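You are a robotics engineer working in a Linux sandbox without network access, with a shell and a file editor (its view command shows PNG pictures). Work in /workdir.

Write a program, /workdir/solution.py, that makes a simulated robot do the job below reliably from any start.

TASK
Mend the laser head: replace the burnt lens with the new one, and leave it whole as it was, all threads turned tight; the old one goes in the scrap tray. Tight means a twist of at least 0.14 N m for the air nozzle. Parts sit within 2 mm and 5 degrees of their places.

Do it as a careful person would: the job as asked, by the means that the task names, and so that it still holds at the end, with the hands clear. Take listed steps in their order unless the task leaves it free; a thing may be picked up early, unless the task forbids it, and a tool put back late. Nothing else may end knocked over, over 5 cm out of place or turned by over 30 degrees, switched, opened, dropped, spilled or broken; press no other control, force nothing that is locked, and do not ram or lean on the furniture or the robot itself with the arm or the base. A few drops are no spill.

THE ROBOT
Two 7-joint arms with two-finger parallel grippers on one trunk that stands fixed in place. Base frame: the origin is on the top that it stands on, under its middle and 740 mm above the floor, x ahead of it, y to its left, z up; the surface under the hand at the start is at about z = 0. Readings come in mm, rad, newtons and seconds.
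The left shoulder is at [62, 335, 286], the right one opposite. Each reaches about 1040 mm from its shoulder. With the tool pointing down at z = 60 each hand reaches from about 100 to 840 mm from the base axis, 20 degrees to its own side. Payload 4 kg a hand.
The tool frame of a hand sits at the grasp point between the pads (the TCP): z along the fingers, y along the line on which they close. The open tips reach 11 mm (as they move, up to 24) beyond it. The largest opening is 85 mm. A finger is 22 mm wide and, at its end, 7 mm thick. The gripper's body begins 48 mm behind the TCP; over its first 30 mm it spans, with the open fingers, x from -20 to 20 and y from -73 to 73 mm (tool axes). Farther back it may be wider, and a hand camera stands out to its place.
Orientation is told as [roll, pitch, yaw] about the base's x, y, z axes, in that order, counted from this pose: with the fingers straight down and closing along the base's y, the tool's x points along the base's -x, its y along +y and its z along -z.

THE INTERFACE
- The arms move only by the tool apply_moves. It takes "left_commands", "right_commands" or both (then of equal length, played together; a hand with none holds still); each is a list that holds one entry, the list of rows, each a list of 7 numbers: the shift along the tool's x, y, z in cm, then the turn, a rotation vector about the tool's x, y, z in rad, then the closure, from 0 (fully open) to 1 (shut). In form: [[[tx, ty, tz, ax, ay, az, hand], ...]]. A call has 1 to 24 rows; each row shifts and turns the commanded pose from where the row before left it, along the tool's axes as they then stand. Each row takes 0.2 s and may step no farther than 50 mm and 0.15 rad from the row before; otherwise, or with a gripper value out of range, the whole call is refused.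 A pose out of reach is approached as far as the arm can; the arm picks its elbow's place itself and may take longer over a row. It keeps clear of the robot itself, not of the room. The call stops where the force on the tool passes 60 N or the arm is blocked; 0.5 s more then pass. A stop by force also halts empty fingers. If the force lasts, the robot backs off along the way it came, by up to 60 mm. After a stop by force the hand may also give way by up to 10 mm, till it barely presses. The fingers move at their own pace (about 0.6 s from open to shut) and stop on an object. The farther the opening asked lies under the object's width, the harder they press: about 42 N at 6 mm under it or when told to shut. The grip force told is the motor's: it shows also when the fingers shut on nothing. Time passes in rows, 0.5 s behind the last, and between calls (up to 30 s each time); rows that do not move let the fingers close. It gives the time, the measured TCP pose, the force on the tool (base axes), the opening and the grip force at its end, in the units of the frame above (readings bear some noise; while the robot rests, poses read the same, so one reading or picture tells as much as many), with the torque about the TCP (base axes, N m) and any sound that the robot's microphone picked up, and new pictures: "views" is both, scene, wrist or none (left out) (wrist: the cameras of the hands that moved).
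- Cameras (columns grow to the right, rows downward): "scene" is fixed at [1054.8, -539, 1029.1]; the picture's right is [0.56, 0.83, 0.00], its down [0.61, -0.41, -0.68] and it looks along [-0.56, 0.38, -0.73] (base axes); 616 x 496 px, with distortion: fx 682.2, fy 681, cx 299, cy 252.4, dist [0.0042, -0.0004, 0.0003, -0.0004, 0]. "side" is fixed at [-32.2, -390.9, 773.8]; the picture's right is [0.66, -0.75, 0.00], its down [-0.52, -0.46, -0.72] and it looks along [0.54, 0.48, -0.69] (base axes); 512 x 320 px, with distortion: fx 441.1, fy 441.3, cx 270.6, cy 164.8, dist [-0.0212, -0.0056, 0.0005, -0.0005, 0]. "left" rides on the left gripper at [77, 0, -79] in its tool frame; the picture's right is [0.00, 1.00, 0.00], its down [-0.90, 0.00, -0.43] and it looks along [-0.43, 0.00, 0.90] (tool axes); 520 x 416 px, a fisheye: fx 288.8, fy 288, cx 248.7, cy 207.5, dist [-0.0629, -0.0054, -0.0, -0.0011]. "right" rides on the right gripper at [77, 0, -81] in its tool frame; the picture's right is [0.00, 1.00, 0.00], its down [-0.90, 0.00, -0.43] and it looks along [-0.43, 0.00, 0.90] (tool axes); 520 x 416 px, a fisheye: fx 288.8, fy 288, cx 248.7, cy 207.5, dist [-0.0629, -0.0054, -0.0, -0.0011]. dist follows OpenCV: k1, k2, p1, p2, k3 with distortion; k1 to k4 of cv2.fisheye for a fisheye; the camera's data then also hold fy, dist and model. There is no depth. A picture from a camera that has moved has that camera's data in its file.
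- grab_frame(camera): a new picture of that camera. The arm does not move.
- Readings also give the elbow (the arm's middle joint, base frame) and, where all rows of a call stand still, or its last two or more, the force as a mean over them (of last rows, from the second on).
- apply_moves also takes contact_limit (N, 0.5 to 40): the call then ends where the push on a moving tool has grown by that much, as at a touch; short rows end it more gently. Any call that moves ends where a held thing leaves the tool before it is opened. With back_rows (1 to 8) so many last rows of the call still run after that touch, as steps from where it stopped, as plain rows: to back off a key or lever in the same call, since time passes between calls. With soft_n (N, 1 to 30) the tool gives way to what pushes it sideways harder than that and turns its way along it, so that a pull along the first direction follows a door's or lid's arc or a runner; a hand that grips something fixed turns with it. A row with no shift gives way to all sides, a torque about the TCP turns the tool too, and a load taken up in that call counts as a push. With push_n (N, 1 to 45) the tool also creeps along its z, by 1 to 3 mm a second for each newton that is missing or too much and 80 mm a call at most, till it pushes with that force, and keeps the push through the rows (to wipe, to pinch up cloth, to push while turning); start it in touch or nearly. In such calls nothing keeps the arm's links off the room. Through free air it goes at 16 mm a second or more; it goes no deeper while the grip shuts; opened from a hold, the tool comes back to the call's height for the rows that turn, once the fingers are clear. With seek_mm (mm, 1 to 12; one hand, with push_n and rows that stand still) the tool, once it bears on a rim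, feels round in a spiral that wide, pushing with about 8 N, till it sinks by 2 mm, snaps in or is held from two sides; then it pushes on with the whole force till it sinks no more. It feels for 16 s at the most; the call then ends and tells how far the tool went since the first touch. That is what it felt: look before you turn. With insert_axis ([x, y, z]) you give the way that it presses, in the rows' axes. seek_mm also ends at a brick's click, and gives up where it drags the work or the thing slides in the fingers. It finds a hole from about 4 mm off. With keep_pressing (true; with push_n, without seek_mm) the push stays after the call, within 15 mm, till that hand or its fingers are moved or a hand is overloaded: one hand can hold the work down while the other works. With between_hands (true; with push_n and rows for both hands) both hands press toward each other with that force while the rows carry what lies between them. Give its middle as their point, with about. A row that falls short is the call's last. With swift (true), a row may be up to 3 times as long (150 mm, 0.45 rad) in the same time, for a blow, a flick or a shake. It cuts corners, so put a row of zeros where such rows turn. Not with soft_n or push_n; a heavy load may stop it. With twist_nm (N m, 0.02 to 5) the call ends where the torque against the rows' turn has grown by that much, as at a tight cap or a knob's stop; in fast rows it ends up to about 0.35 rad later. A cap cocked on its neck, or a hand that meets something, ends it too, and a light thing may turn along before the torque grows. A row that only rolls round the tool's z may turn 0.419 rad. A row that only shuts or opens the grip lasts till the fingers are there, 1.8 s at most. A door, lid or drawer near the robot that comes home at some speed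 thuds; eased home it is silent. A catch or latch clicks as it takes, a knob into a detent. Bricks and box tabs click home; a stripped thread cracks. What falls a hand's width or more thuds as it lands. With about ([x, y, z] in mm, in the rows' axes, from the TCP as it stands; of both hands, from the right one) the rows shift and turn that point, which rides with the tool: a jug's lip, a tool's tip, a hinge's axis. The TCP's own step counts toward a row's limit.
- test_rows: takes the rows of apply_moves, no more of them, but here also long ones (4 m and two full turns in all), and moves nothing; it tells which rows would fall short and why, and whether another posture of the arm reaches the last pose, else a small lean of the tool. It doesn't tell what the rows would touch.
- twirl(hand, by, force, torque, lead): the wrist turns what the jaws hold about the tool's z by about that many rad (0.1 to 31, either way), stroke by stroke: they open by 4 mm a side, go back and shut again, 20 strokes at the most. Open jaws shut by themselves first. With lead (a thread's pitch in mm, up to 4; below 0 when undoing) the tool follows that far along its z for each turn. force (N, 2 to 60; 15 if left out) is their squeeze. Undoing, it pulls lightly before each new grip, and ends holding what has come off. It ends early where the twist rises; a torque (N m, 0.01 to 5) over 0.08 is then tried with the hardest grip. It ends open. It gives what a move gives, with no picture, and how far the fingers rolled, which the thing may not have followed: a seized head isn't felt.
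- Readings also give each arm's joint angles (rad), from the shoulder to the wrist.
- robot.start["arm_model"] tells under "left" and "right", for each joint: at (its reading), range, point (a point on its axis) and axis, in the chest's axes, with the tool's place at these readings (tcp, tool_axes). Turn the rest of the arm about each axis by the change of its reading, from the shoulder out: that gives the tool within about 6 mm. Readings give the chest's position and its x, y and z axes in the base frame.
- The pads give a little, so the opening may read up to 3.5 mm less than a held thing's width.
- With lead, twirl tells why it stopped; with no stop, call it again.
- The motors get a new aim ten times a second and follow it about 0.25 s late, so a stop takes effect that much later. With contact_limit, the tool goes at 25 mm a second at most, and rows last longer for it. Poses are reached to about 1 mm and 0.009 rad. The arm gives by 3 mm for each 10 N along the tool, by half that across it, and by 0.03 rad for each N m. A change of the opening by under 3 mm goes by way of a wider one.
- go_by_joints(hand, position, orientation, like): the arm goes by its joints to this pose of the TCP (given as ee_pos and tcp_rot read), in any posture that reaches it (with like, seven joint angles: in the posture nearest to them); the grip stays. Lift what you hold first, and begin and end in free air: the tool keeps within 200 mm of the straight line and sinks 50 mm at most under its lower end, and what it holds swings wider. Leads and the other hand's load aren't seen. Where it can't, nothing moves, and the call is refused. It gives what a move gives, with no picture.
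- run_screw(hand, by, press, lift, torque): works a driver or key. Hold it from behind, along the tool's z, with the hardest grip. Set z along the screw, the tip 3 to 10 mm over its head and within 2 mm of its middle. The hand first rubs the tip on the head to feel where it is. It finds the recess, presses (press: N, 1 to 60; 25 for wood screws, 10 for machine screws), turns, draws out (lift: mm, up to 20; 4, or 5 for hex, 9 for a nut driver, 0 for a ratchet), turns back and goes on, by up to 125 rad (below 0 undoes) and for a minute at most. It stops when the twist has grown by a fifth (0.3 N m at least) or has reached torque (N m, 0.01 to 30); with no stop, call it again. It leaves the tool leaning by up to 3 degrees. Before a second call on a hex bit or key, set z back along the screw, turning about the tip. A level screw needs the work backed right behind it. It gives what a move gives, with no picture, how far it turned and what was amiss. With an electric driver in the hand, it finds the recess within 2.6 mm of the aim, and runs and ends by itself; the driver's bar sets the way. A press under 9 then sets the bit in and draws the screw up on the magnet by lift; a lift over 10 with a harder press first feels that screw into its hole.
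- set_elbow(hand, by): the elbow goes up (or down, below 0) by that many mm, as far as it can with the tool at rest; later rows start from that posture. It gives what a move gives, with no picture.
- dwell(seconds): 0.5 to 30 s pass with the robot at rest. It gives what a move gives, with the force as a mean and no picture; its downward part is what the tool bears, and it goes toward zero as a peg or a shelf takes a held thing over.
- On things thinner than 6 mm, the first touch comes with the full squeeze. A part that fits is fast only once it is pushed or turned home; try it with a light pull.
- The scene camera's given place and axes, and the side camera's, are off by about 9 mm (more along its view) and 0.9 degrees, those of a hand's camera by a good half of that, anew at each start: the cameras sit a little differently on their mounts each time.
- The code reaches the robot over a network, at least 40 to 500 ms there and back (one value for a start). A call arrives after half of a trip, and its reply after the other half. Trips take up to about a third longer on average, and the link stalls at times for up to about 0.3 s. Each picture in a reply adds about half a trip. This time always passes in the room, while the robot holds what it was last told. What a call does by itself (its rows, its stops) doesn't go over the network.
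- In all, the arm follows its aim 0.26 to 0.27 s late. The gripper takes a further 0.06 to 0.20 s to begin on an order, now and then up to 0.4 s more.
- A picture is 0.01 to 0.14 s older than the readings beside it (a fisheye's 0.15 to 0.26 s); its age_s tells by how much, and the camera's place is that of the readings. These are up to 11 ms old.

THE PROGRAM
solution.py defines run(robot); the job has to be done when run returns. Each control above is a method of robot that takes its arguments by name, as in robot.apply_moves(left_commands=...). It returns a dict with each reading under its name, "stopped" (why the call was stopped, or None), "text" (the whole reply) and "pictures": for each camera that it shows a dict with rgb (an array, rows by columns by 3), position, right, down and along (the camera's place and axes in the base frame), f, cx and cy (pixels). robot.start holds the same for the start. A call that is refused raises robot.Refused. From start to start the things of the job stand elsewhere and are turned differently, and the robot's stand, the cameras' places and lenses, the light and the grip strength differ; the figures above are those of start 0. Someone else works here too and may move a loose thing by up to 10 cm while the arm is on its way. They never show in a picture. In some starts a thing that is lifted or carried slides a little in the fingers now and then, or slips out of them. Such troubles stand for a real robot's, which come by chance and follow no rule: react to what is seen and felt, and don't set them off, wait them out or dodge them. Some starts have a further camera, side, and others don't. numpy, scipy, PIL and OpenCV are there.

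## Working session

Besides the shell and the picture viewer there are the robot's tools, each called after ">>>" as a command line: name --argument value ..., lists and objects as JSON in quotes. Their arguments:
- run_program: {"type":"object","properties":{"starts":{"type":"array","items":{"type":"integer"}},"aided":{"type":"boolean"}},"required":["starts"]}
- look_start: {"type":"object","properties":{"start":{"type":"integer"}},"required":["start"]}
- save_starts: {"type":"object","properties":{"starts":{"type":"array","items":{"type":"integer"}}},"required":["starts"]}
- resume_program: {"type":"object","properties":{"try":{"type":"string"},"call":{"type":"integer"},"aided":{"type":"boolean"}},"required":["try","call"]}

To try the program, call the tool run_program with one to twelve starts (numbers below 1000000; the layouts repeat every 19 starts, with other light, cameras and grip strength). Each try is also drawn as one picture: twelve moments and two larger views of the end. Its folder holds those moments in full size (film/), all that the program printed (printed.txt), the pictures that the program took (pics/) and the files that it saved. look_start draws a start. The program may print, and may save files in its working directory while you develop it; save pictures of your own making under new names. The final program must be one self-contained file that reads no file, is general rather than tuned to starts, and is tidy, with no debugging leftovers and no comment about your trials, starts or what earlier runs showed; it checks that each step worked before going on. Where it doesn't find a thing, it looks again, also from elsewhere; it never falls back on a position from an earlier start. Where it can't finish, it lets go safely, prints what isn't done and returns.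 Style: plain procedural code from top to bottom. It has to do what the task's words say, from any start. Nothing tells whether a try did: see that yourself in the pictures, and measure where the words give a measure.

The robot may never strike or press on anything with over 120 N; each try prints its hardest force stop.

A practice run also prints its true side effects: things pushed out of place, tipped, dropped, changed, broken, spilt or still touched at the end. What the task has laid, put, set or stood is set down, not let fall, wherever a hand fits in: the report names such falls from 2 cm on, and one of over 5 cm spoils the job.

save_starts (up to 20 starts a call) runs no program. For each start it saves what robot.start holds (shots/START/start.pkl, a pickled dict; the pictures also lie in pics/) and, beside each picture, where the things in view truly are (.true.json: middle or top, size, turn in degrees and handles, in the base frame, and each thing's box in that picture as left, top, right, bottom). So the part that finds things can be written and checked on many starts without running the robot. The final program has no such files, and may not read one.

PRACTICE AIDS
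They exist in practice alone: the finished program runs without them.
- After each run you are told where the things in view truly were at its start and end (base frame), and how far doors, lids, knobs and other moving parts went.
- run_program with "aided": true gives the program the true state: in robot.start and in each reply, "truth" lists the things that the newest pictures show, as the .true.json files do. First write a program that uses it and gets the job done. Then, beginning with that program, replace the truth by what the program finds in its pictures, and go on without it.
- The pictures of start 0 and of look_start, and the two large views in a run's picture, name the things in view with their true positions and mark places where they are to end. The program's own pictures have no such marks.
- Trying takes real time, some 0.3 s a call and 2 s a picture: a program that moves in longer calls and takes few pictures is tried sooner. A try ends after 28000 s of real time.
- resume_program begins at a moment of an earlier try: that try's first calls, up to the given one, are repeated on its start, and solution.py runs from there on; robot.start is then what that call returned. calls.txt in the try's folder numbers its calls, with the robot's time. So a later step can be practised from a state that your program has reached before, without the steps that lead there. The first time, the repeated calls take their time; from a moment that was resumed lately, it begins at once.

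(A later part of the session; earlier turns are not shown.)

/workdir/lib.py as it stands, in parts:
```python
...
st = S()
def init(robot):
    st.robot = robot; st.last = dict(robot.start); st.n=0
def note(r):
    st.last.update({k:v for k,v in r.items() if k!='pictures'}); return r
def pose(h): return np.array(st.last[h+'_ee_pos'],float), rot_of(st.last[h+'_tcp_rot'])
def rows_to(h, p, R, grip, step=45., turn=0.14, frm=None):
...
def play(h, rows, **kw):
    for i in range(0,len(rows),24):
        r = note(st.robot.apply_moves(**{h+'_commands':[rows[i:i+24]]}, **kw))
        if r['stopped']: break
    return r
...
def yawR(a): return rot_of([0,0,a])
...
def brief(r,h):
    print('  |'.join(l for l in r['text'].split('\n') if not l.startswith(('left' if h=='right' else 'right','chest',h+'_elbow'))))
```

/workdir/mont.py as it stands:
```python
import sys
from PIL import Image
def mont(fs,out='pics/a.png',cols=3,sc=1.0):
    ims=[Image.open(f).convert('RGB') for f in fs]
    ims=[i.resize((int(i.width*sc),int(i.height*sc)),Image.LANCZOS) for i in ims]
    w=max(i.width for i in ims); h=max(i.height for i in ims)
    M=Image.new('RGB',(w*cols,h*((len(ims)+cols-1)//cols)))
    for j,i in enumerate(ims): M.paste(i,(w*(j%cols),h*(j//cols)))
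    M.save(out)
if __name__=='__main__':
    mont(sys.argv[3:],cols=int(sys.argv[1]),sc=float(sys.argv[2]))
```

```bash
cd /workdir; cat runs/006_start0/printed.txt | sed 's/right_//g' | grep -v -E "leaflet|scrap"| cut -c1-260;  python3 mont.py 3 1.2 $(ls runs/006_start0/pics/*.png | tail -9)
```

```text
move right -> [321.8 -13.6 182.9] got [321.6 -13.8 183.7] err [-0.2 -0.2  0.8] rot err [ 0.    -0.002  0.   ] stop None F [0.3, -0.6, -1.7] w 40.4 j [0.229, 0.571, -0.963, 1.791, 0.524, 1.065, 1.785]
t: 206.1  |ee_pos: [321.6, -13.8, 183.7]  |tcp_rot: [0.002, 0.007, 0.026]  |wrist_force: [0.3, -0.6, -1.7]  |torque: [-0.01, -0.01, 0.01]  |grip_width: 40.4  |gripper_force: 41.2  |joint angles: [0.229, 0.571, -0.963, 1.791, 0.524, 1.065, 1.785]  |right joints
   T {'name': 'new lens', 'centre': [492.0, 23.0, 9.0], 'size': [30.0, 30.0, 17.0], 'yaw': 71.0, 'tilt': 0, 'foot_top_z': [0.0, 17.0]}
   T {'name': 'spacer ring', 'centre': [321.0, -14.0, 91.0], 'size': [30.0, 30.0, 17.0], 'yaw': -6.0, 'tilt': 0, 'foot_top_z': [82.0, 99.0]}
   T {'name': 'air ring', 'centre': [321.0, -14.0, 103.0], 'size': [30.0, 30.0, 17.0], 'yaw': -6.0, 'tilt': 0, 'foot_top_z': [94.0, 111.0]}
   T {'name': 'air nozzle', 'centre': [321.0, -14.0, 179.0], 'size': [42.0, 42.0, 74.0], 'yaw': 169.0, 'tilt': 0, 'foot_top_z': [142.0, 216.0]}
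   T {'name': 'burnt lens', 'centre': [321.0, -13.0, 79.0], 'size': [30.0, 30.0, 17.0], 'yaw': -6.0, 'tilt': 0, 'foot_top_z': [70.0, 87.0]}
move right -> [ 322.  -150.   182.9] got [ 322.3 -151.6  182.3] err [ 0.3 -1.6 -0.6] rot err [0.007 0.002 0.003] stop None F [-0.3, 0.6, -0.7] w 40.4 j [-0.267, 0.389, -1.101, 2.073, 0.431, 0.927, 2.075]
move right -> [ 322. -150.   55.] got [ 322.  -149.8   52.6] err [ 0.   0.2 -2.4] rot err [-0.003  0.002  0.004] stop None F [0.4, 0.3, -1.6] w 40.4 j [0.08, 0.635, -0.717, 2.243, 0.834, 0.557, 1.698]
move right -> [ 322. -150.   25.] got [ 320.9 -149.4   42.2] err [-1.1  0.6 17.2] rot err [-0.004  0.002 -0.005] stop stopped in row 7 (right hand): the force on the tool changed by as much as was asked; the commanded pose now lies on the row's line, as far al
t: 212.3  |ee_pos: [320.9, -149.4, 42.2]  |tcp_rot: [-0.004, 0.002, -0.005]  |wrist_force: [-0.9, 0.6, 0.7]  |torque: [0.03, 0.02, 0.02]  |grip_width: 40.4  |gripper_force: 41.1  |joint angles: [0.112, 0.654, -0.675, 2.251, 0.873, 0.522, 1.655]  |right joints 
   T {'name': 'new lens', 'centre': [492.0, 23.0, 9.0], 'size': [30.0, 30.0, 17.0], 'yaw': 71.0, 'tilt': 0, 'foot_top_z': [0.0, 17.0]}
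   T {'name': 'spacer ring', 'centre': [321.0, -14.0, 91.0], 'size': [30.0, 30.0, 17.0], 'yaw': -6.0, 'tilt': 0, 'foot_top_z': [82.0, 99.0]}
   T {'name': 'air nozzle', 'centre': [321.0, -149.0, 37.0], 'size': [42.0, 42.0, 74.0], 'yaw': 167.0, 'tilt': 0, 'foot_top_z': [0.0, 75.0]}
   T {'name': 'burnt lens', 'centre': [321.0, -13.0, 79.0], 'size': [30.0, 30.0, 17.0], 'yaw': -6.0, 'tilt': 0, 'foot_top_z': [70.0, 87.0]}
t: 214.4  |ee_pos: [321.9, -149.7, 42.0]  |tcp_rot: [-0.004, 0.002, -0.005]  |wrist_force: [0.6, -0.4, 0.5]  |mean force: [-0.09, -0.04, 0.21]  |torque: [0.02, 0.02, 0.04]  |grip_width: 67.6  |gripper_force: 0.1  |joint angles: [0.108, 0.654, -0.677, 2.25, 0.8
move right -> [ 322. -150.  180.] got [ 323.3 -150.3  181.1] err [ 1.3 -0.3  1.1] rot err [ 0.005 -0.002  0.002] stop None F [-0.4, 0.4, 1.1] w 85.2 j [-0.258, 0.394, -1.1, 2.073, 0.44, 0.925, 2.061]
   T {'name': 'new lens', 'centre': [492.0, 23.0, 9.0], 'size': [30.0, 30.0, 17.0], 'yaw': 71.0, 'tilt': 0, 'foot_top_z': [0.0, 17.0]}
   T {'name': 'spacer ring', 'centre': [321.0, -14.0, 91.0], 'size': [30.0, 30.0, 17.0], 'yaw': -6.0, 'tilt': 0, 'foot_top_z': [82.0, 99.0]}
   T {'name': 'air ring', 'centre': [321.0, -14.0, 103.0], 'size': [30.0, 30.0, 17.0], 'yaw': -6.0, 'tilt': 0, 'foot_top_z': [94.0, 111.0]}
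   T {'name': 'air nozzle', 'centre': [322.0, -150.0, 37.0], 'size': [42.0, 42.0, 74.0], 'yaw': 167.0, 'tilt': 0, 'foot_top_z': [0.0, 74.0]}
   T {'name': 'burnt lens', 'centre': [321.0, -13.0, 79.0], 'size': [30.0, 30.0, 17.0], 'yaw': -6.0, 'tilt': 0, 'foot_top_z': [70.0, 87.0]}
move right -> [322. -13. 160.] got [320.4 -13.7 159.5] err [-1.6 -0.7 -0.5] rot err [-0.002 -0.     0.002] stop None F [0.5, 0.1, -0.3] w 85.2 j [0.264, 0.599, -0.923, 1.833, 0.564, 1.0, 1.721]
   T {'name': 'new lens', 'centre': [492.0, 23.0, 9.0], 'size': [30.0, 30.0, 17.0], 'yaw': 71.0, 'tilt': 0, 'foot_top_z': [0.0, 17.0]}
   T {'name': 'spacer ring', 'centre': [321.0, -14.0, 91.0], 'size': [30.0, 30.0, 17.0], 'yaw': -6.0, 'tilt': 0, 'foot_top_z': [82.0, 99.0]}
   T {'name': 'air ring', 'centre': [321.0, -14.0, 103.0], 'size': [30.0, 30.0, 17.0], 'yaw': -6.0, 'tilt': 0, 'foot_top_z': [94.0, 111.0]}
   T {'name': 'air nozzle', 'centre': [322.0, -150.0, 37.0], 'size': [42.0, 42.0, 74.0], 'yaw': 167.0, 'tilt': 0, 'foot_top_z': [0.0, 74.0]}
   T {'name': 'burnt lens', 'centre': [321.0, -13.0, 79.0], 'size': [30.0, 30.0, 17.0], 'yaw': -6.0, 'tilt': 0, 'foot_top_z': [70.0, 87.0]}
move right -> [322. -13. 160.] got [322.5 -12.6 159.1] err [ 0.5  0.4 -0.9] rot err [0.006 0.002 0.001] stop None F [0.0, 0.2, -0.9] w 85.2 j [0.103, 0.848, -1.339, 1.826, 0.885, 1.225, 2.995]
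move right -> [322. -13. 160.] got [321.3 -12.4 157.5] err [-0.7  0.6 -2.5] rot err [-0.003 -0.002  0.001] stop None F [-0.1, 0.3, -0.3] w 85.2 j [0.511, 0.48, -0.522, 1.838, 0.302, 0.904, 0.398]
move right -> [322. -13. 150.] got [322.9 -13.7 150.3] err [ 0.9 -0.7  0.3] rot err [ 0.002  0.002 -0.002] stop None F [0.3, -0.9, -0.3] w 85.2 j [0.257, 0.623, -0.932, 1.841, 0.595, 0.984, 1.695]
move right -> [372. -13. 135.] got [373.5 -12.3 134.5] err [ 1.5  0.7 -0.5] rot err [-0.003 -0.005 -0.005] stop None F [0.2, -0.7, 0.6] w 85.2 j [0.237, 0.705, -0.887, 1.745, 0.642, 1.007, 1.766]
move right -> [322. -13. 115.] got [320.  -13.6 115.8] err [-2.  -0.6  0.8] rot err [0.002 0.    0.002] stop None F [0.8, -0.1, -0.1] w 85.2 j [0.297, 0.67, -0.878, 1.892, 0.658, 0.895, 1.639]
move right -> [322. -13. 170.] got [323.1 -12.  170.8] err [1.1 1.  0.8] rot err [-0.002  0.003  0.002] stop None F [0.1, -1.2, -1.0] w 85.2 j [0.243, 0.599, -0.958, 1.803, 0.56, 1.042, 1.728]
[276.65356379 -13.          73.34538891] [0.         1.28092147 3.14159265]
```

View /workdir/pics/a.png

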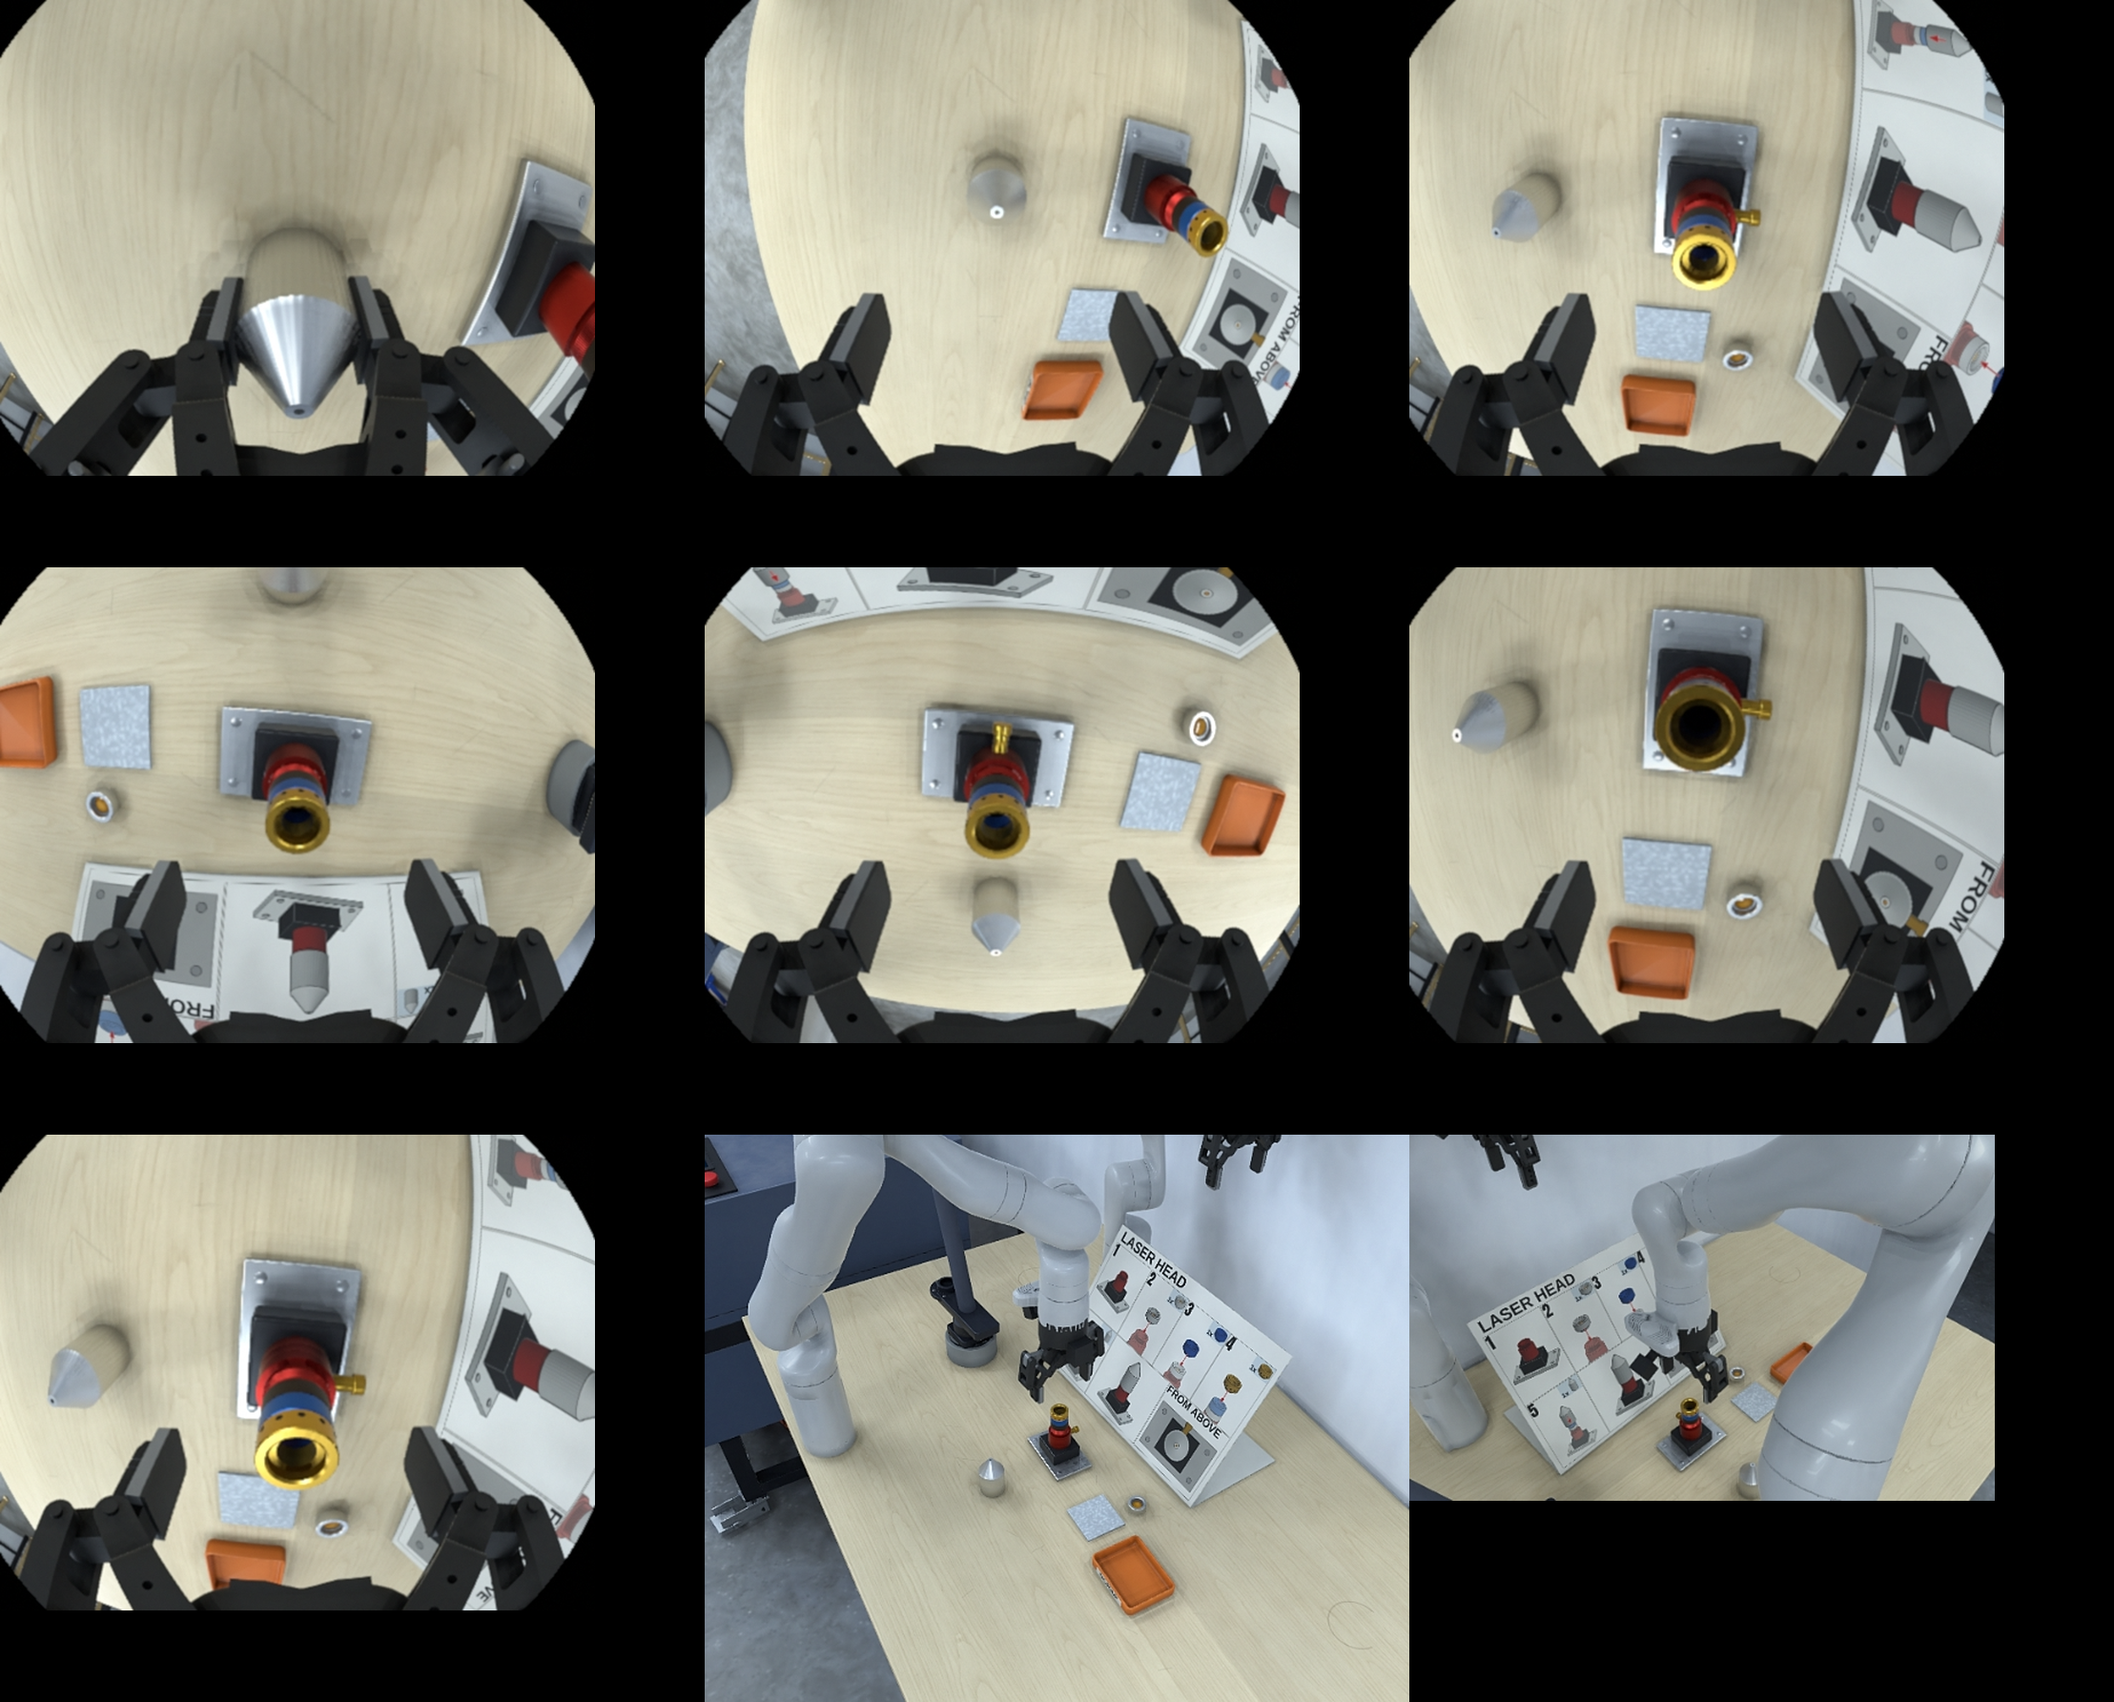

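```bash
cd /workdir; grep -o "stopped in row.*" runs/006_start0/printed.txt | head -1 | cut -c1-600; tail -2 runs/006_start0/calls.txt
cat >> lib.py <<'E'
def cmd_init(h):
    st.cmd=getattr(st,'cmd',{}); st.cmd[h]=pose(h)
def go(h,p,R=None,grip=0.,step=45.,turn=0.14,quiet=False,still=0,**kw):
    p=np.array(p,float); R=st.cmd[h][1] if R is None else R
    r=play(h,rows_to(h,p,R,grip,step,turn,frm=st.cmd[h])+[[0,0,0,0,0,0,grip]]*still,**kw)
    q,Q=pose(h)
    if not quiet: print(f"go {np.round(p,1)} e {np.round(q-p,1)} {np.round(Rot.from_matrix(Q@R.T).as_rotvec()*1000)} F {r.get(h+'_mean force',r.get(h+'_wrist_force'))} w {r.get(h+'_grip_width')} {(r['stopped'] or '')[:70]}")
    st.cmd[h]=(q,Q) if r['stopped'] else (p,R)
    return r
def tr(r,*names):
    print('   T',[(t['name'],t['centre'],t['tilt']) for t in r.get('truth',[]) if any(n in t['name'] for n in names)])
E
cat > solution.py <<'E'
import sys; sys.path.insert(0,'/workdir')
from lib import *
def run(robot):
    init(robot)
    h='right'; cmd_init(h); R=yawR(0)
    P=np.array([420,-150,60.])
    go(h,[420,-150,170],R,0.66); go(h,P,R,0.66)
    for d in [(0,0,0),(0,0,0),(.3,0,0),(.6,0,0),(.9,0,0),(1.2,0,0),(.9,0,0),(.6,0,0),(0,0,0),(0,1,0),(0,2,0),(0,0,0),(0,0,-5),(0,0,-10),(0,0,0),(30,0,0),(0,0,0),(30,0,0),(0,0,0)]:
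        go(h,P+d,R,0.66)
    r=go(h,P-[0,0,45],R,0.66,step=2,contact_limit=3); brief(r,h)
    r=note(robot.dwell(seconds=1)); brief(r,h)
    go(h,st.cmd[h][0]+[0,0,-1],R,0.66,still=3)
    go(h,st.cmd[h][0]+[0,0,-1],R,0.66,still=3)
    go(h,[420,-150,170],R,0.35)
E
```

```text
stopped in row 7 (right hand): the force on the tool changed by as much as was asked; the commanded pose now lies on the row's line, as far along as the tool got F [-0.9, 0.6, 0.7] w 40.4 j [0.112, 0.654, -0.675, 2.251, 0.873, 0.522, 1.655]
66 239.6 s grab_frame
67 240.2 s grab_frame
```

>>> resume_program --try "runs/006_start0" --call 67 --aided true

```text
start 0: the program ran to its end; ended at 277 s after 26 calls; force stops 0; side effects: none; picture: runs/007_start0/film.png
truly, at the start (base frame, mm): new lens middle [492.0, 23.0, 9.0], turned 71.0 degrees; air nozzle middle [322.0, -13.0, 102.0], turned -6.0 degrees; head scrap top [592.0, -66.0, 4.0], turned -6.0 degrees; leaflet middle [335.0, 197.0, 133.0], turned -2.0 degrees; scrap tray middle [592.0, -66.0, 11.0], turned -6.0 degrees
truly, at the end (base frame, mm): new lens middle [492.0, 23.0, 9.0], turned 71.0 degrees; spacer ring middle [321.0, -14.0, 91.0], turned -6.0 degrees; air ring middle [321.0, -14.0, 103.0], turned -6.0 degrees; air nozzle middle [322.0, -150.0, 37.0], turned 167.0 degrees; burnt lens middle [321.0, -13.0, 79.0], turned -6.0 degrees; head scrap top [592.0, -66.0, 4.0], turned -6.0 degrees; scrap tray middle [592.0, -66.0, 11.0], turned -6.0 degrees; leaflet middle [335.0, 197.0, 133.0], turned -2.0 degrees
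[ 420.9 -150.    60. ] e [-0.3 -0.6  1.1] [ 0.  0. -3.] F [-0.2, 0.5, 0.5] w 28.9 
go [ 421.2 -150.    60. ] e [ 0.3 -1.1  1. ] [ 0.  0. -3.] F [-0.5, 0.2, -0.1] w 28.9 
go [ 420.9 -150.    60. ] e [ 0.5 -1.1  1. ] [ 0.  0. -3.] F [0.6, -0.4, 0.3] w 28.9 
go [ 420.6 -150.    60. ] e [-0.3 -0.3  0.7] [ 0.  0. -3.] F [-0.2, 0.4, 0.5] w 28.9 
go [ 420. -150.   60.] e [ 0.4 -0.3  0.8] [ 0.  0. -3.] F [0.9, -0.3, 0.2] w 28.9 
go [ 420. -149.   60.] e [-0.4 -0.8  0.8] [ 0.  0. -3.] F [-0.7, -0.6, 0.3] w 28.9 
go [ 420. -148.   60.] e [ 0.2 -1.2 -0.1] [ 0.  0. -3.] F [1.1, 0.1, -0.2] w 28.9 
go [ 420. -150.   60.] e [-0.1 -1.5  0. ] [ 0.  0. -3.] F [-0.3, 0.1, 0.8] w 28.9 
go [ 420. -150.   55.] e [-0.2 -1.6  0. ] [ 0.  0. -3.] F [0.7, 0.1, -0.2] w 28.9 
go [ 420. -150.   50.] e [-0.4 -0.7 -0.2] [ 0.  0. -3.] F [-0.6, 0.2, 0.1] w 28.9 
go [ 420. -150.   60.] e [-0.1 -1.3  0.3] [ 0.  0. -2.] F [0.3, -0.5, 0.2] w 28.9 
go [ 450. -150.   60.] e [ 0.3 -0.6  0. ] [ 0.  2. -3.] F [-0.4, 0.9, -0.4] w 28.9 
go [ 420. -150.   60.] e [-0.8 -2.  -0.6] [-0. -2. -4.] F [0.3, 0.0, -0.5] w 28.9 
go [ 450. -150.   60.] e [-0.8 -1.6 -2. ] [ 2.  3. -3.] F [0.3, -0.3, 0.5] w 28.9 
go [ 420. -150.   60.] e [ 0.2 -1.8 -0.5] [-2. -2. -3.] F [-0.1, -0.2, 0.8] w 28.9 
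go [ 420. -150.   15.] e [ 0.1 -0.6  8.6] [ 0.  0. -3.] F [0.2, 0.1, 1.1] w 28.9 stopped in row 21 (right hand): the force on the tool changed by as mu
t: 269.9  |right_ee_pos: [420.1, -150.6, 23.6]  |right_tcp_rot: [0.0, 0.0, -0.003]  |right_wrist_force: [0.2, 0.1, 1.1]  |right_torque: [-0.01, 0.0, 0.0]  |right_grip_width: 28.9  |right_gripper_force: 0.1  |right_joint angles: [-0.033, 0.831, -0.737, 1.986, 0.895, 0.688, 1.855]  |right joints allow a turn about the tool's z of: [6.283, -1.396]  |stopped in row 21 (right hand): the force on the tool changed by as much as was asked; the commanded pose now lies on the row's line, as far along as the tool got
t: 271.8  |right_ee_pos: [420.3, -150.6, 23.6]  |right_tcp_rot: [0.0, 0.0, -0.003]  |right_wrist_force: [0.1, 0.0, 0.4]  |right_mean force: [-0.11, 0.05, 0.19]  |right_torque: [-0.02, 0.01, 0.02]  |right_grip_width: 28.9  |right_gripper_force: 0.1  |right_joint angles: [-0.031, 0.829, -0.737, 1.986, 0.895, 0.688, 1.855]
go [ 420.1 -150.6   22.6] e [0.2 0.  1. ] [ 0.  0. -3.] F [-0.64, -0.28, 2.7] w 28.9 
go [ 420.1 -150.6   21.6] e [0.2 0.  2. ] [ 0.  0. -3.] F [-1.03, -0.66, 5.43] w 28.9 
go [ 420. -150.  170.] e [ 0.2  0.2 -1. ] [ 2. -2.  5.] F [-0.1, 0.0, 0.1] w 55.0
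```

```bash
cd /workdir; head -7 runs/007_start0/printed.txt
```

```text
go [ 420. -150.  170.] e [-0.3  0.1 -0.7] [ 2.  2. -3.] F [-0.5, 0.6, 0.0] w 28.9 
go [ 420. -150.   60.] e [ 0.3 -0.4  1.8] [ 0.  2. -2.] F [0.0, -0.3, 0.2] w 28.9 
go [ 420. -150.   60.] e [ 0.4 -0.5  2.1] [ 0.  0. -3.] F [-0.2, 0.45, -0.12] w 28.9 
go [ 420. -150.   60.] e [ 0.4 -0.5  2. ] [ 0.  0. -3.] F [0.11, 0.39, -0.22] w 28.9 
go [ 420.3 -150.    60. ] e [ 0.1 -0.5  2. ] [ 0.  0. -3.] F [-0.5, -0.7, 0.5] w 28.9 
go [ 420.6 -150.    60. ] e [-0.1 -0.6  1. ] [ 0.  0. -3.] F [0.1, -0.6, -0.5] w 28.9 
go [ 420.9 -150.    60. ] e [-0.3 -0.6  1.1] [ 0.  0. -3.] F [-0.2, 0.5, 0.5] w 28.9 
```

```bash
cd /workdir; cat >> lib.py <<'E'
def exact(h,p,R=None,grip=0.,tol=0.35,n=6):
    p=np.array(p,float); aim=p.copy()
    for i in range(n):
        r=go(h,aim,R,grip,quiet=True); q,Q=pose(h)
        if np.linalg.norm(q-p)<tol: break
        aim=aim+(p-q)*0.8
    print('exact',p,np.round(q-p,1),i)
    return r
def gr(h,g):
    r=play(h,[[0,0,0,0,0,0,g]]); print('grip',r[h+'_grip_width'],r[h+'_gripper_force'],r.get(h+'_mean force'),r[h+'_torque'],r[h+'_ee_pos']); return r
def lk(h,tag,*names):
    r = st.robot.grab_frame(camera=h)
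    pickle.dump((r['pictures'][h], dict((k,v) for k,v in st.last.items() if k not in('pictures','arm_model')), r.get('truth')), open(f'{tag}.pkl','wb'))
    if names: tr(r,*names)
    return r
E
cat > solution.py <<'E'
import sys; sys.path.insert(0,'/workdir')
from lib import *
def run(robot):
    init(robot)
    h='right'; cmd_init(h); R=yawR(0); O=0.4; G=0.72
    X,Y=321.6,-13.3
    for k,(z,dest) in enumerate([(125.5,(400,-150,31.5)),(113.5,(470,-150,31.5)),(101.5,(592,-66,35.5))]):
        go(h,[X,Y,170],R,O,quiet=True); go(h,[X,Y,z+20],R,O,quiet=True); lk(h,f'd{k}a')
        exact(h,[X,Y,z],R,O)
        gr(h,G); lk(h,f'd{k}b','ring','lens')
        go(h,st.cmd[h][0]+[0,0,12],R,G,step=3)
        go(h,[X,Y,170],R,G,quiet=True)
        go(h,[dest[0],dest[1],170],R,G,quiet=True); lk(h,f'd{k}c')
        go(h,np.add(dest,[0,0,8]),R,G,quiet=True)
        go(h,np.add(dest,[0,0,-6]),R,G,step=2,contact_limit=3)
        gr(h,O); lk(h,f'd{k}d','ring','lens')
        go(h,[dest[0],dest[1],80],R,O,quiet=True); lk(h,f'd{k}e')
        go(h,[dest[0],dest[1],170],R,O,quiet=True)
    go(h,[X,Y,130],R,O); lk(h,'e0')
    go(h,[X,Y,100],R,O); lk(h,'e1')
    go(h,[X+50,Y,100],R,O); lk(h,'e2')
    go(h,[492,23,80],R,O); lk(h,'e3')
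    exact(h,[492,23,31.5],R,O); lk(h,'e4')
    gr(h,G)
    go(h,[492,23,130],R,G); go(h,[X,Y,130],R,G);  lk(h,'e5','lens')
E
```

```text
(no output)
```

>>> resume_program --try "runs/007_start0" --call 93 --aided true

```text
start 0: the program ran to its end; ended at 383 s after 85 calls; force stops 0; side effects: none; picture: runs/008_start0/film.png
truly, at the start (base frame, mm): new lens middle [492.0, 23.0, 9.0], turned 71.0 degrees; air nozzle middle [322.0, -13.0, 102.0], turned -6.0 degrees; head scrap top [592.0, -66.0, 4.0], turned -6.0 degrees; leaflet middle [335.0, 197.0, 133.0], turned -2.0 degrees; scrap tray middle [592.0, -66.0, 11.0], turned -6.0 degrees
truly, at the end (base frame, mm): new lens middle [589.0, 19.0, 9.0], turned 70.0 degrees; spacer ring middle [471.0, -150.0, 9.0], turned -10.0 degrees; air ring middle [398.0, -151.0, 9.0], turned -6.0 degrees; air nozzle middle [322.0, -150.0, 37.0], turned 167.0 degrees; burnt lens middle [591.0, -55.0, 13.0], turned -6.0 degrees; head scrap top [592.0, -66.0, 4.0], turned -6.0 degrees; leaflet middle [335.0, 197.0, 133.0], turned -2.0 degrees; scrap tray middle [592.0, -66.0, 11.0], turned -6.0 degrees
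ped in row 6 (right hand): the force on the tool changed by as muc
grip 51.0 0.1 [-0.04, -0.03, -0.05] [-0.01, 0.0, 0.0] [398.9, -150.5, 31.4]
   T [('new lens', [492.0, 23.0, 9.0], 0), ('spacer ring', [321.0, -14.0, 91.0], 0), ('air ring', [398.0, -151.0, 9.0], 0), ('burnt lens', [321.0, -13.0, 79.0], 0)]
exact [321.6 -13.3 113.5] [ 0.2  0.3 -0.1] 5
grip 29.6 32.6 [0.04, 0.24, 0.14] [-0.02, -0.01, -0.03] [320.9, -12.4, 113.7]
   T [('new lens', [492.0, 23.0, 9.0], 0), ('spacer ring', [321.0, -13.0, 91.0], 0), ('air ring', [398.0, -151.0, 9.0], 0), ('burnt lens', [321.0, -13.0, 79.0], 0)]
go [321.  -13.1 125.7] e [ 0.3 -0.6 -0.6] [0. 0. 2.] F [0.2, -0.3, -0.2] w 29.6 
go [ 470.  -150.    25.5] e [0.9 0.6 7. ] [2. 0. 2.] F [0.0, 0.3, 1.2] w 29.6 stopped in row 6 (right hand): the force on the tool changed by as muc
grip 51.5 0.1 [-0.16, 0.07, 0.17] [-0.02, 0.0, 0.01] [470.9, -149.4, 32.4]
   T [('new lens', [492.0, 23.0, 9.0], 0), ('spacer ring', [471.0, -150.0, 9.0], 0), ('air ring', [398.0, -151.0, 9.0], 0), ('burnt lens', [321.0, -13.0, 79.0], 0)]
exact [321.6 -13.3 101.5] [-0.4  0.1  0.6] 5
grip 29.7 31.9 [0.19, 0.2, -0.07] [0.01, -0.01, 0.0] [321.2, -13.3, 102.2]
   T [('new lens', [492.0, 23.0, 9.0], 0), ('spacer ring', [471.0, -150.0, 9.0], 0), ('air ring', [398.0, -151.0, 9.0], 0), ('burnt lens', [321.0, -13.0, 79.0], 0)]
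go [321.6 -12.8 113.7] e [-0.7 -0.8  1.1] [ 2. -2.  2.] F [0.4, 0.2, -0.2] w 29.7 
go [592.  -66.   29.5] e [-1.  -0.4  6.8] [0. 0. 2.] F [-0.6, -0.2, 0.3] w 29.7 stopped in row 6 (right hand): the force on the tool changed by as muc
grip 51.7 0.2 [-0.06, -0.26, 0.15] [0.02, 0.04, -0.01] [591.0, -66.3, 36.2]
   T [('new lens', [492.0, 23.0, 9.0], 0), ('spacer ring', [471.0, -150.0, 9.0], 0), ('air ring', [398.0, -151.0, 9.0], 0), ('burnt lens', [591.0, -55.0, 13.0], 6)]
go [321.6 -13.3 130. ] e [0.3 0.3 0.5] [ 0. -2.  3.] F [-1.5, 0.3, -0.5] w 51.7 
go [321.6 -13.3 100. ] e [-0.2 -0.1  0.4] [0. 0. 2.] F [-0.9, -0.3, -0.2] w 51.7 
go [371.6 -13.3 100. ] e [ 1.5  0.5 -0.4] [-0.  3.  2.] F [0.6, 0.2, 0.2] w 51.7 
go [492.  23.  80.] e [1.6 0.3 1.4] [0. 0. 2.] F [0.4, 0.5, 0.6] w 51.7 
exact [492.   23.   31.5] [-0.6  0.9 -0.1] 5
grip 23.3 0.0 [-0.05, 0.0, 0.0] [-0.02, 0.0, 0.01] [491.5, 23.8, 31.5]
go [492.  23. 130.] e [ 0.  -1.   1.2] [0. 0. 0.] F [-0.5, 0.8, -0.5] w 23.3 
go [321.6 -13.3 130. ] e [1.  0.5 0.9] [0. 2. 0.] F [-0.4, 0.4, -0.6] w 23.3 
   T [('new lens', [589.0, 19.0, 9.0], 0), ('burnt lens', [591.0, -55.0, 13.0], 0)]
```

```bash
cd /workdir; cut -c1-200 runs/008_start0/printed.txt | head -22; tail -1 runs/008_start0/calls.txt; cat > crop.py <<'E'
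import sys,pickle,numpy as np
from PIL import Image, ImageDraw
def crops(fs,box,sc,cols,out='pics/a.png'):
    ims=[]
    for f in fs:
        i=Image.fromarray(pickle.load(open(f,'rb'))[0]['rgb']).crop(box); i=i.resize((int(i.width*sc),int(i.height*sc)),Image.BICUBIC)
        ImageDraw.Draw(i).text((2,2),f.split('/')[-1],fill=(255,0,0)); ims.append(i)
    w,h=ims[0].size
    M=Image.new('RGB',(w*cols,h*((len(ims)+cols-1)//cols)))
    for j,i in enumerate(ims): M.paste(i,(w*(j%cols),h*(j//cols)))
    M.save(out)
if __name__=='__main__':
    crops(sys.argv[4:],eval(sys.argv[1]),float(sys.argv[2]),int(sys.argv[3]))
E
python3 crop.py "(175,130,345,320)" 1.7 7 runs/008_start0/[de]*.pkl
```

```text
exact [321.6 -13.3 125.5] [ 0.  -0.2  0. ] 5
grip 29.7 31.8 [-0.15, -0.1, 0.25] [0.0, 0.0, -0.01] [321.4, -13.5, 125.4]
   T [('new lens', [492.0, 23.0, 9.0], 0), ('spacer ring', [321.0, -14.0, 91.0], 0), ('air ring', [321.0, -13.0, 103.0], 0), ('burnt lens', [321.0, -13.0, 79.0], 0)]
go [321.9 -14.7 136.9] e [ 0.5 -0.3  0.6] [ 0.  0. -5.] F [1.2, 0.6, -0.2] w 29.7 
go [ 400.  -150.    25.5] e [-1.1 -0.5  6. ] [-2.  0. -5.] F [-0.5, -0.6, 0.2] w 29.7 stopped in row 6 (right hand): the force on the tool changed by as muc
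grip 51.0 0.1 [-0.04, -0.03, -0.05] [-0.01, 0.0, 0.0] [398.9, -150.5, 31.4]
   T [('new lens', [492.0, 23.0, 9.0], 0), ('spacer ring', [321.0, -14.0, 91.0], 0), ('air ring', [398.0, -151.0, 9.0], 0), ('burnt lens', [321.0, -13.0, 79.0], 0)]
exact [321.6 -13.3 113.5] [ 0.2  0.3 -0.1] 5
grip 29.6 32.6 [0.04, 0.24, 0.14] [-0.02, -0.01, -0.03] [320.9, -12.4, 113.7]
   T [('new lens', [492.0, 23.0, 9.0], 0), ('spacer ring', [321.0, -13.0, 91.0], 0), ('air ring', [398.0, -151.0, 9.0], 0), ('burnt lens', [321.0, -13.0, 79.0], 0)]
go [321.  -13.1 125.7] e [ 0.3 -0.6 -0.6] [0. 0. 2.] F [0.2, -0.3, -0.2] w 29.6 
go [ 470.  -150.    25.5] e [0.9 0.6 7. ] [2. 0. 2.] F [0.0, 0.3, 1.2] w 29.6 stopped in row 6 (right hand): the force on the tool changed by as muc
grip 51.5 0.1 [-0.16, 0.07, 0.17] [-0.02, 0.0, 0.01] [470.9, -149.4, 32.4]
   T [('new lens', [492.0, 23.0, 9.0], 0), ('spacer ring', [471.0, -150.0, 9.0], 0), ('air ring', [398.0, -151.0, 9.0], 0), ('burnt lens', [321.0, -13.0, 79.0], 0)]
exact [321.6 -13.3 101.5] [-0.4  0.1  0.6] 5
grip 29.7 31.9 [0.19, 0.2, -0.07] [0.01, -0.01, 0.0] [321.2, -13.3, 102.2]
   T [('new lens', [492.0, 23.0, 9.0], 0), ('spacer ring', [471.0, -150.0, 9.0], 0), ('air ring', [398.0, -151.0, 9.0], 0), ('burnt lens', [321.0, -13.0, 79.0], 0)]
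go [321.6 -12.8 113.7] e [-0.7 -0.8  1.1] [ 2. -2.  2.] F [0.4, 0.2, -0.2] w 29.7 
go [592.  -66.   29.5] e [-1.  -0.4  6.8] [0. 0. 2.] F [-0.6, -0.2, 0.3] w 29.7 stopped in row 6 (right hand): the force on the tool changed by as muc
grip 51.7 0.2 [-0.06, -0.26, 0.15] [0.02, 0.04, -0.01] [591.0, -66.3, 36.2]
   T [('new lens', [492.0, 23.0, 9.0], 0), ('spacer ring', [471.0, -150.0, 9.0], 0), ('air ring', [398.0, -151.0, 9.0], 0), ('burnt lens', [591.0, -55.0, 13.0], 6)]
go [321.6 -13.3 130. ] e [0.3 0.3 0.5] [ 0. -2.  3.] F [-1.5, 0.3, -0.5] w 51.7 
178 382.2 s grab_frame
```

View /workdir/pics/a.png

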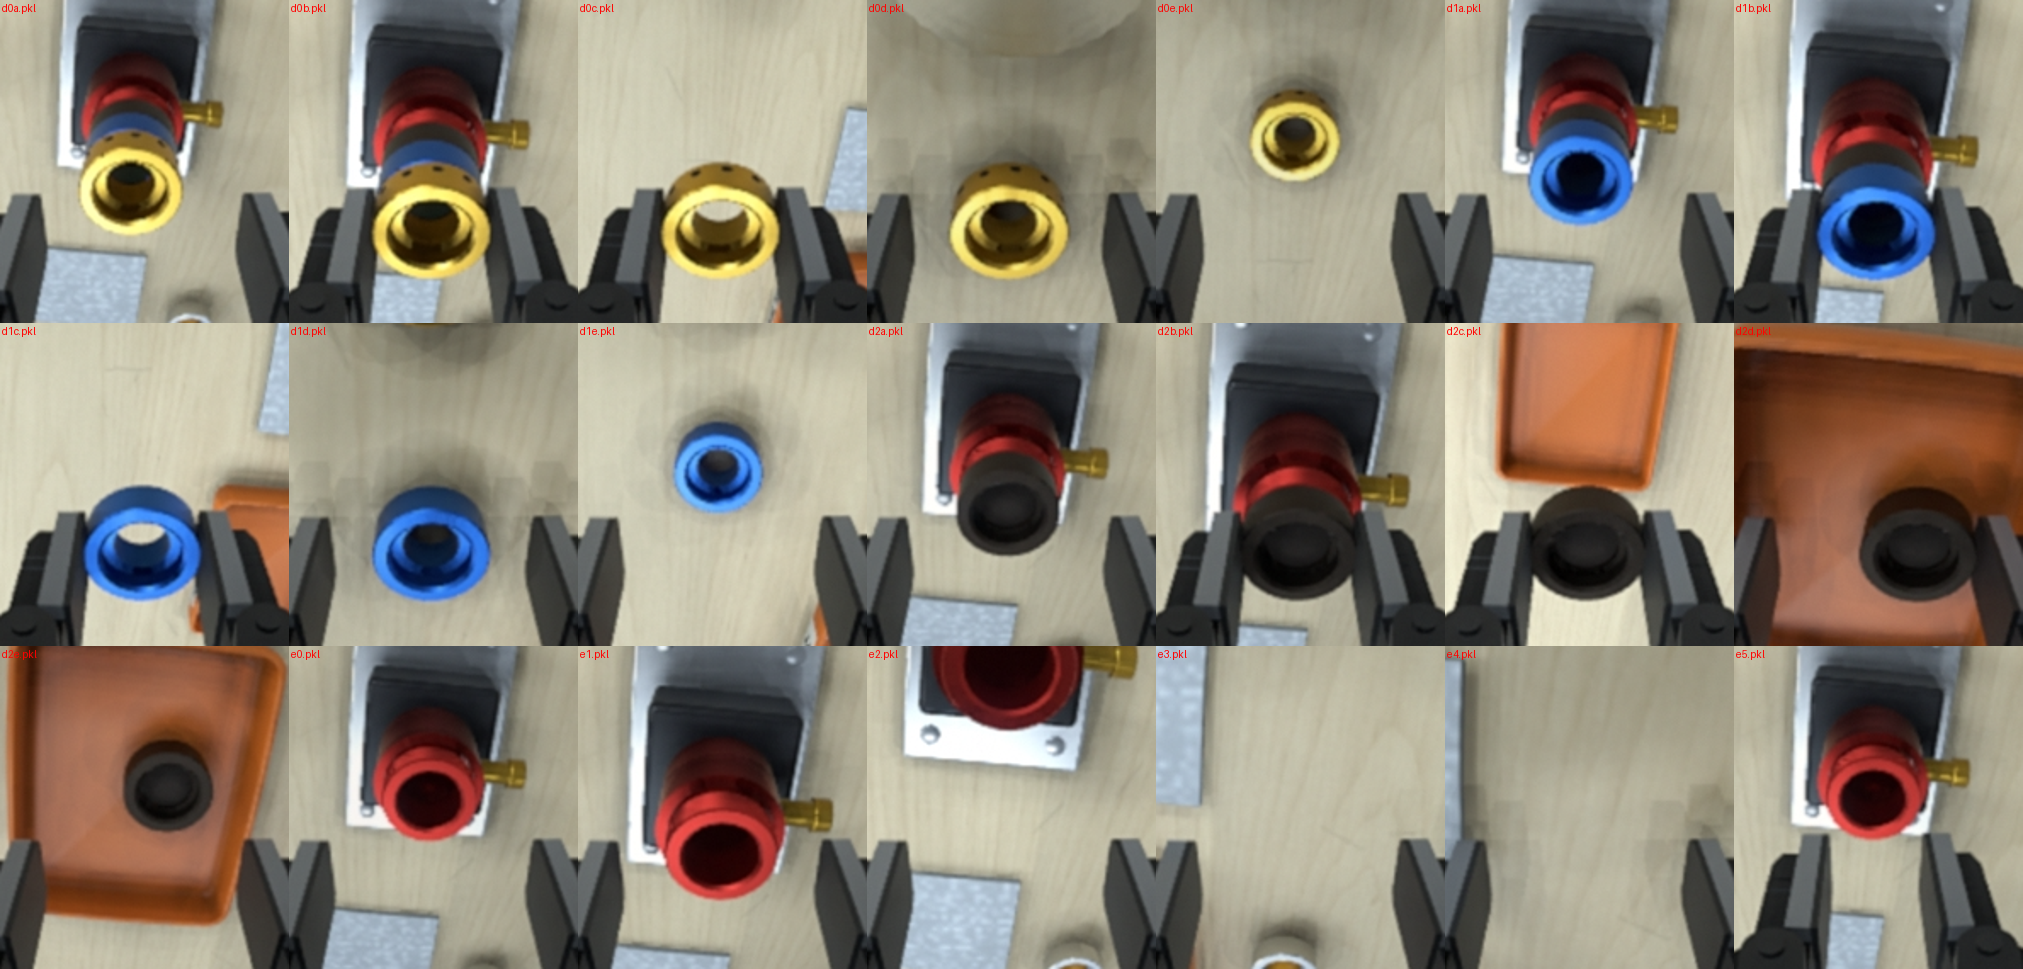

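```bash
cd /workdir; cat > solution.py <<'E'
import sys; sys.path.insert(0,'/workdir')
from lib import *
def run(robot):
    init(robot)
    h='right'; cmd_init(h); R=yawR(0); O=0.4; G=0.74
    X,Y=321.5,-13.2
    go(h,[589,19,130],R,O,quiet=True); lk(h,'f0');go(h,[589,19,60],R,O,quiet=True); lk(h,'f1')
    exact(h,[589,19,31.5],R,O,tol=0.6); gr(h,G); lk(h,'f2','new')
    go(h,[589,19,130],R,G,quiet=True); go(h,[X,Y,130],R,G,quiet=True);  lk(h,'f3','new')
    for dx,dy in [(0,0),(0,1),(0,1.5),(0,2),(0,3),(0,-1.5),(0,-2.5),(1,0),(2,0),(-2,0),(3,0)]:
        go(h,[X+dx,Y+dy,110],R,G,quiet=True)
        r=go(h,[X+dx,Y+dy,97],R,G,step=2,contact_limit=4,quiet=True)
        q=pose(h)[0]
        print((dx,dy),np.round(q-[X,Y,101.5],1),r[h+'_wrist_force'],r[h+'_torque'],r[h+'_grip_width'])
        go(h,[X+dx,Y+dy,110],R,G,quiet=True)
    lk(h,'f4','new')
E
```

```text
(no output)
```

>>> resume_program --try "runs/008_start0" --call 178 --aided true

```text
start 0: the program ran to its end; ended at 449 s after 46 calls; force stops 0; side effects: head lens is still touched; picture: runs/009_start0/film.png
truly, at the start (base frame, mm): new lens middle [492.0, 23.0, 9.0], turned 71.0 degrees; air nozzle middle [322.0, -13.0, 102.0], turned -6.0 degrees; head scrap top [592.0, -66.0, 4.0], turned -6.0 degrees; leaflet middle [335.0, 197.0, 133.0], turned -2.0 degrees; scrap tray middle [592.0, -66.0, 11.0], turned -6.0 degrees
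truly, at the end (base frame, mm): new lens middle [325.0, -13.0, 87.0], turned 71.0 degrees; spacer ring middle [471.0, -150.0, 9.0], turned -6.0 degrees; air ring middle [398.0, -151.0, 9.0], turned -6.0 degrees; air nozzle middle [322.0, -150.0, 37.0], turned 167.0 degrees; burnt lens middle [614.0, -88.0, 13.0], turned 119.0 degrees; head scrap top [592.0, -66.0, 4.0], turned -6.0 degrees; leaflet middle [335.0, 197.0, 133.0], turned -2.0 degrees; scrap tray middle [592.0, -66.0, 11.0], turned -6.0 degrees
exact [589.   19.   31.5] [-0.4 -0.3  0.1] 2
grip 29.8 40.8 [0.03, -0.22, 0.13] [0.0, -0.03, 0.0] [588.6, 18.7, 31.5]
   T [('new lens', [589.0, 19.0, 9.0], 1)]
   T [('new lens', [319.0, -11.0, 106.0], 1)]
(0, 0) [-0.2  0.7  0.1] [-1.1, 0.0, 0.2] [-0.02, -0.07, -0.02] 29.8
(0, 1) [-0.2  0.7  0.3] [0.1, 0.1, 0.7] [-0.01, 0.01, 0.02] 29.8
(0, 1.5) [-0.5  0.9  0.2] [1.1, -0.3, 0.1] [0.01, -0.02, -0.02] 29.8
(0, 2) [-0.1  1.3  3.3] [-0.2, -0.2, 0.6] [-0.02, -0.01, -0.03] 29.8
(0, 3) [1.4 3.5 5. ] [0.3, -0.2, 1.1] [-0.01, -0.02, 0.0] 29.8
(0, -1.5) [-0.4 -0.5  0. ] [0.8, 1.0, 0.0] [0.06, -0.06, 0.0] 29.8
(0, -2.5) [-0.2 -3.5  5.2] [0.2, -0.4, 0.7] [0.01, 0.02, -0.02] 29.8
(1, 0) [0.4 0.4 3.1] [-0.6, -0.8, -1.1] [-0.03, 0.0, -0.02] 29.8
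(2, 0) [3.1 0.  5.2] [0.8, 0.1, 0.6] [-0.03, 0.0, -0.02] 29.8
(-2, 0) [-2.1  0.4  4.4] [0.0, -0.1, 1.2] [-0.02, 0.02, -0.01] 29.8
(3, 0) [ 2.9 -0.4  5. ] [0.4, -0.4, 1.2] [0.0, 0.01, -0.01] 29.8
   T [('new lens', [325.0, -13.0, 87.0], 1)]
```

```bash
cd /workdir; ls runs; tail -2 runs/009_start0/calls.txt; python3 crop.py "(190,130,330,310)" 2.8 5 runs/009_start0/f*.pkl
```

```text
002_start0
003_start0
004_start0
005_start0
006_start0
007_start0
008_start0
009_start0
223 447.7 s apply_moves
224 448.2 s grab_frame
```

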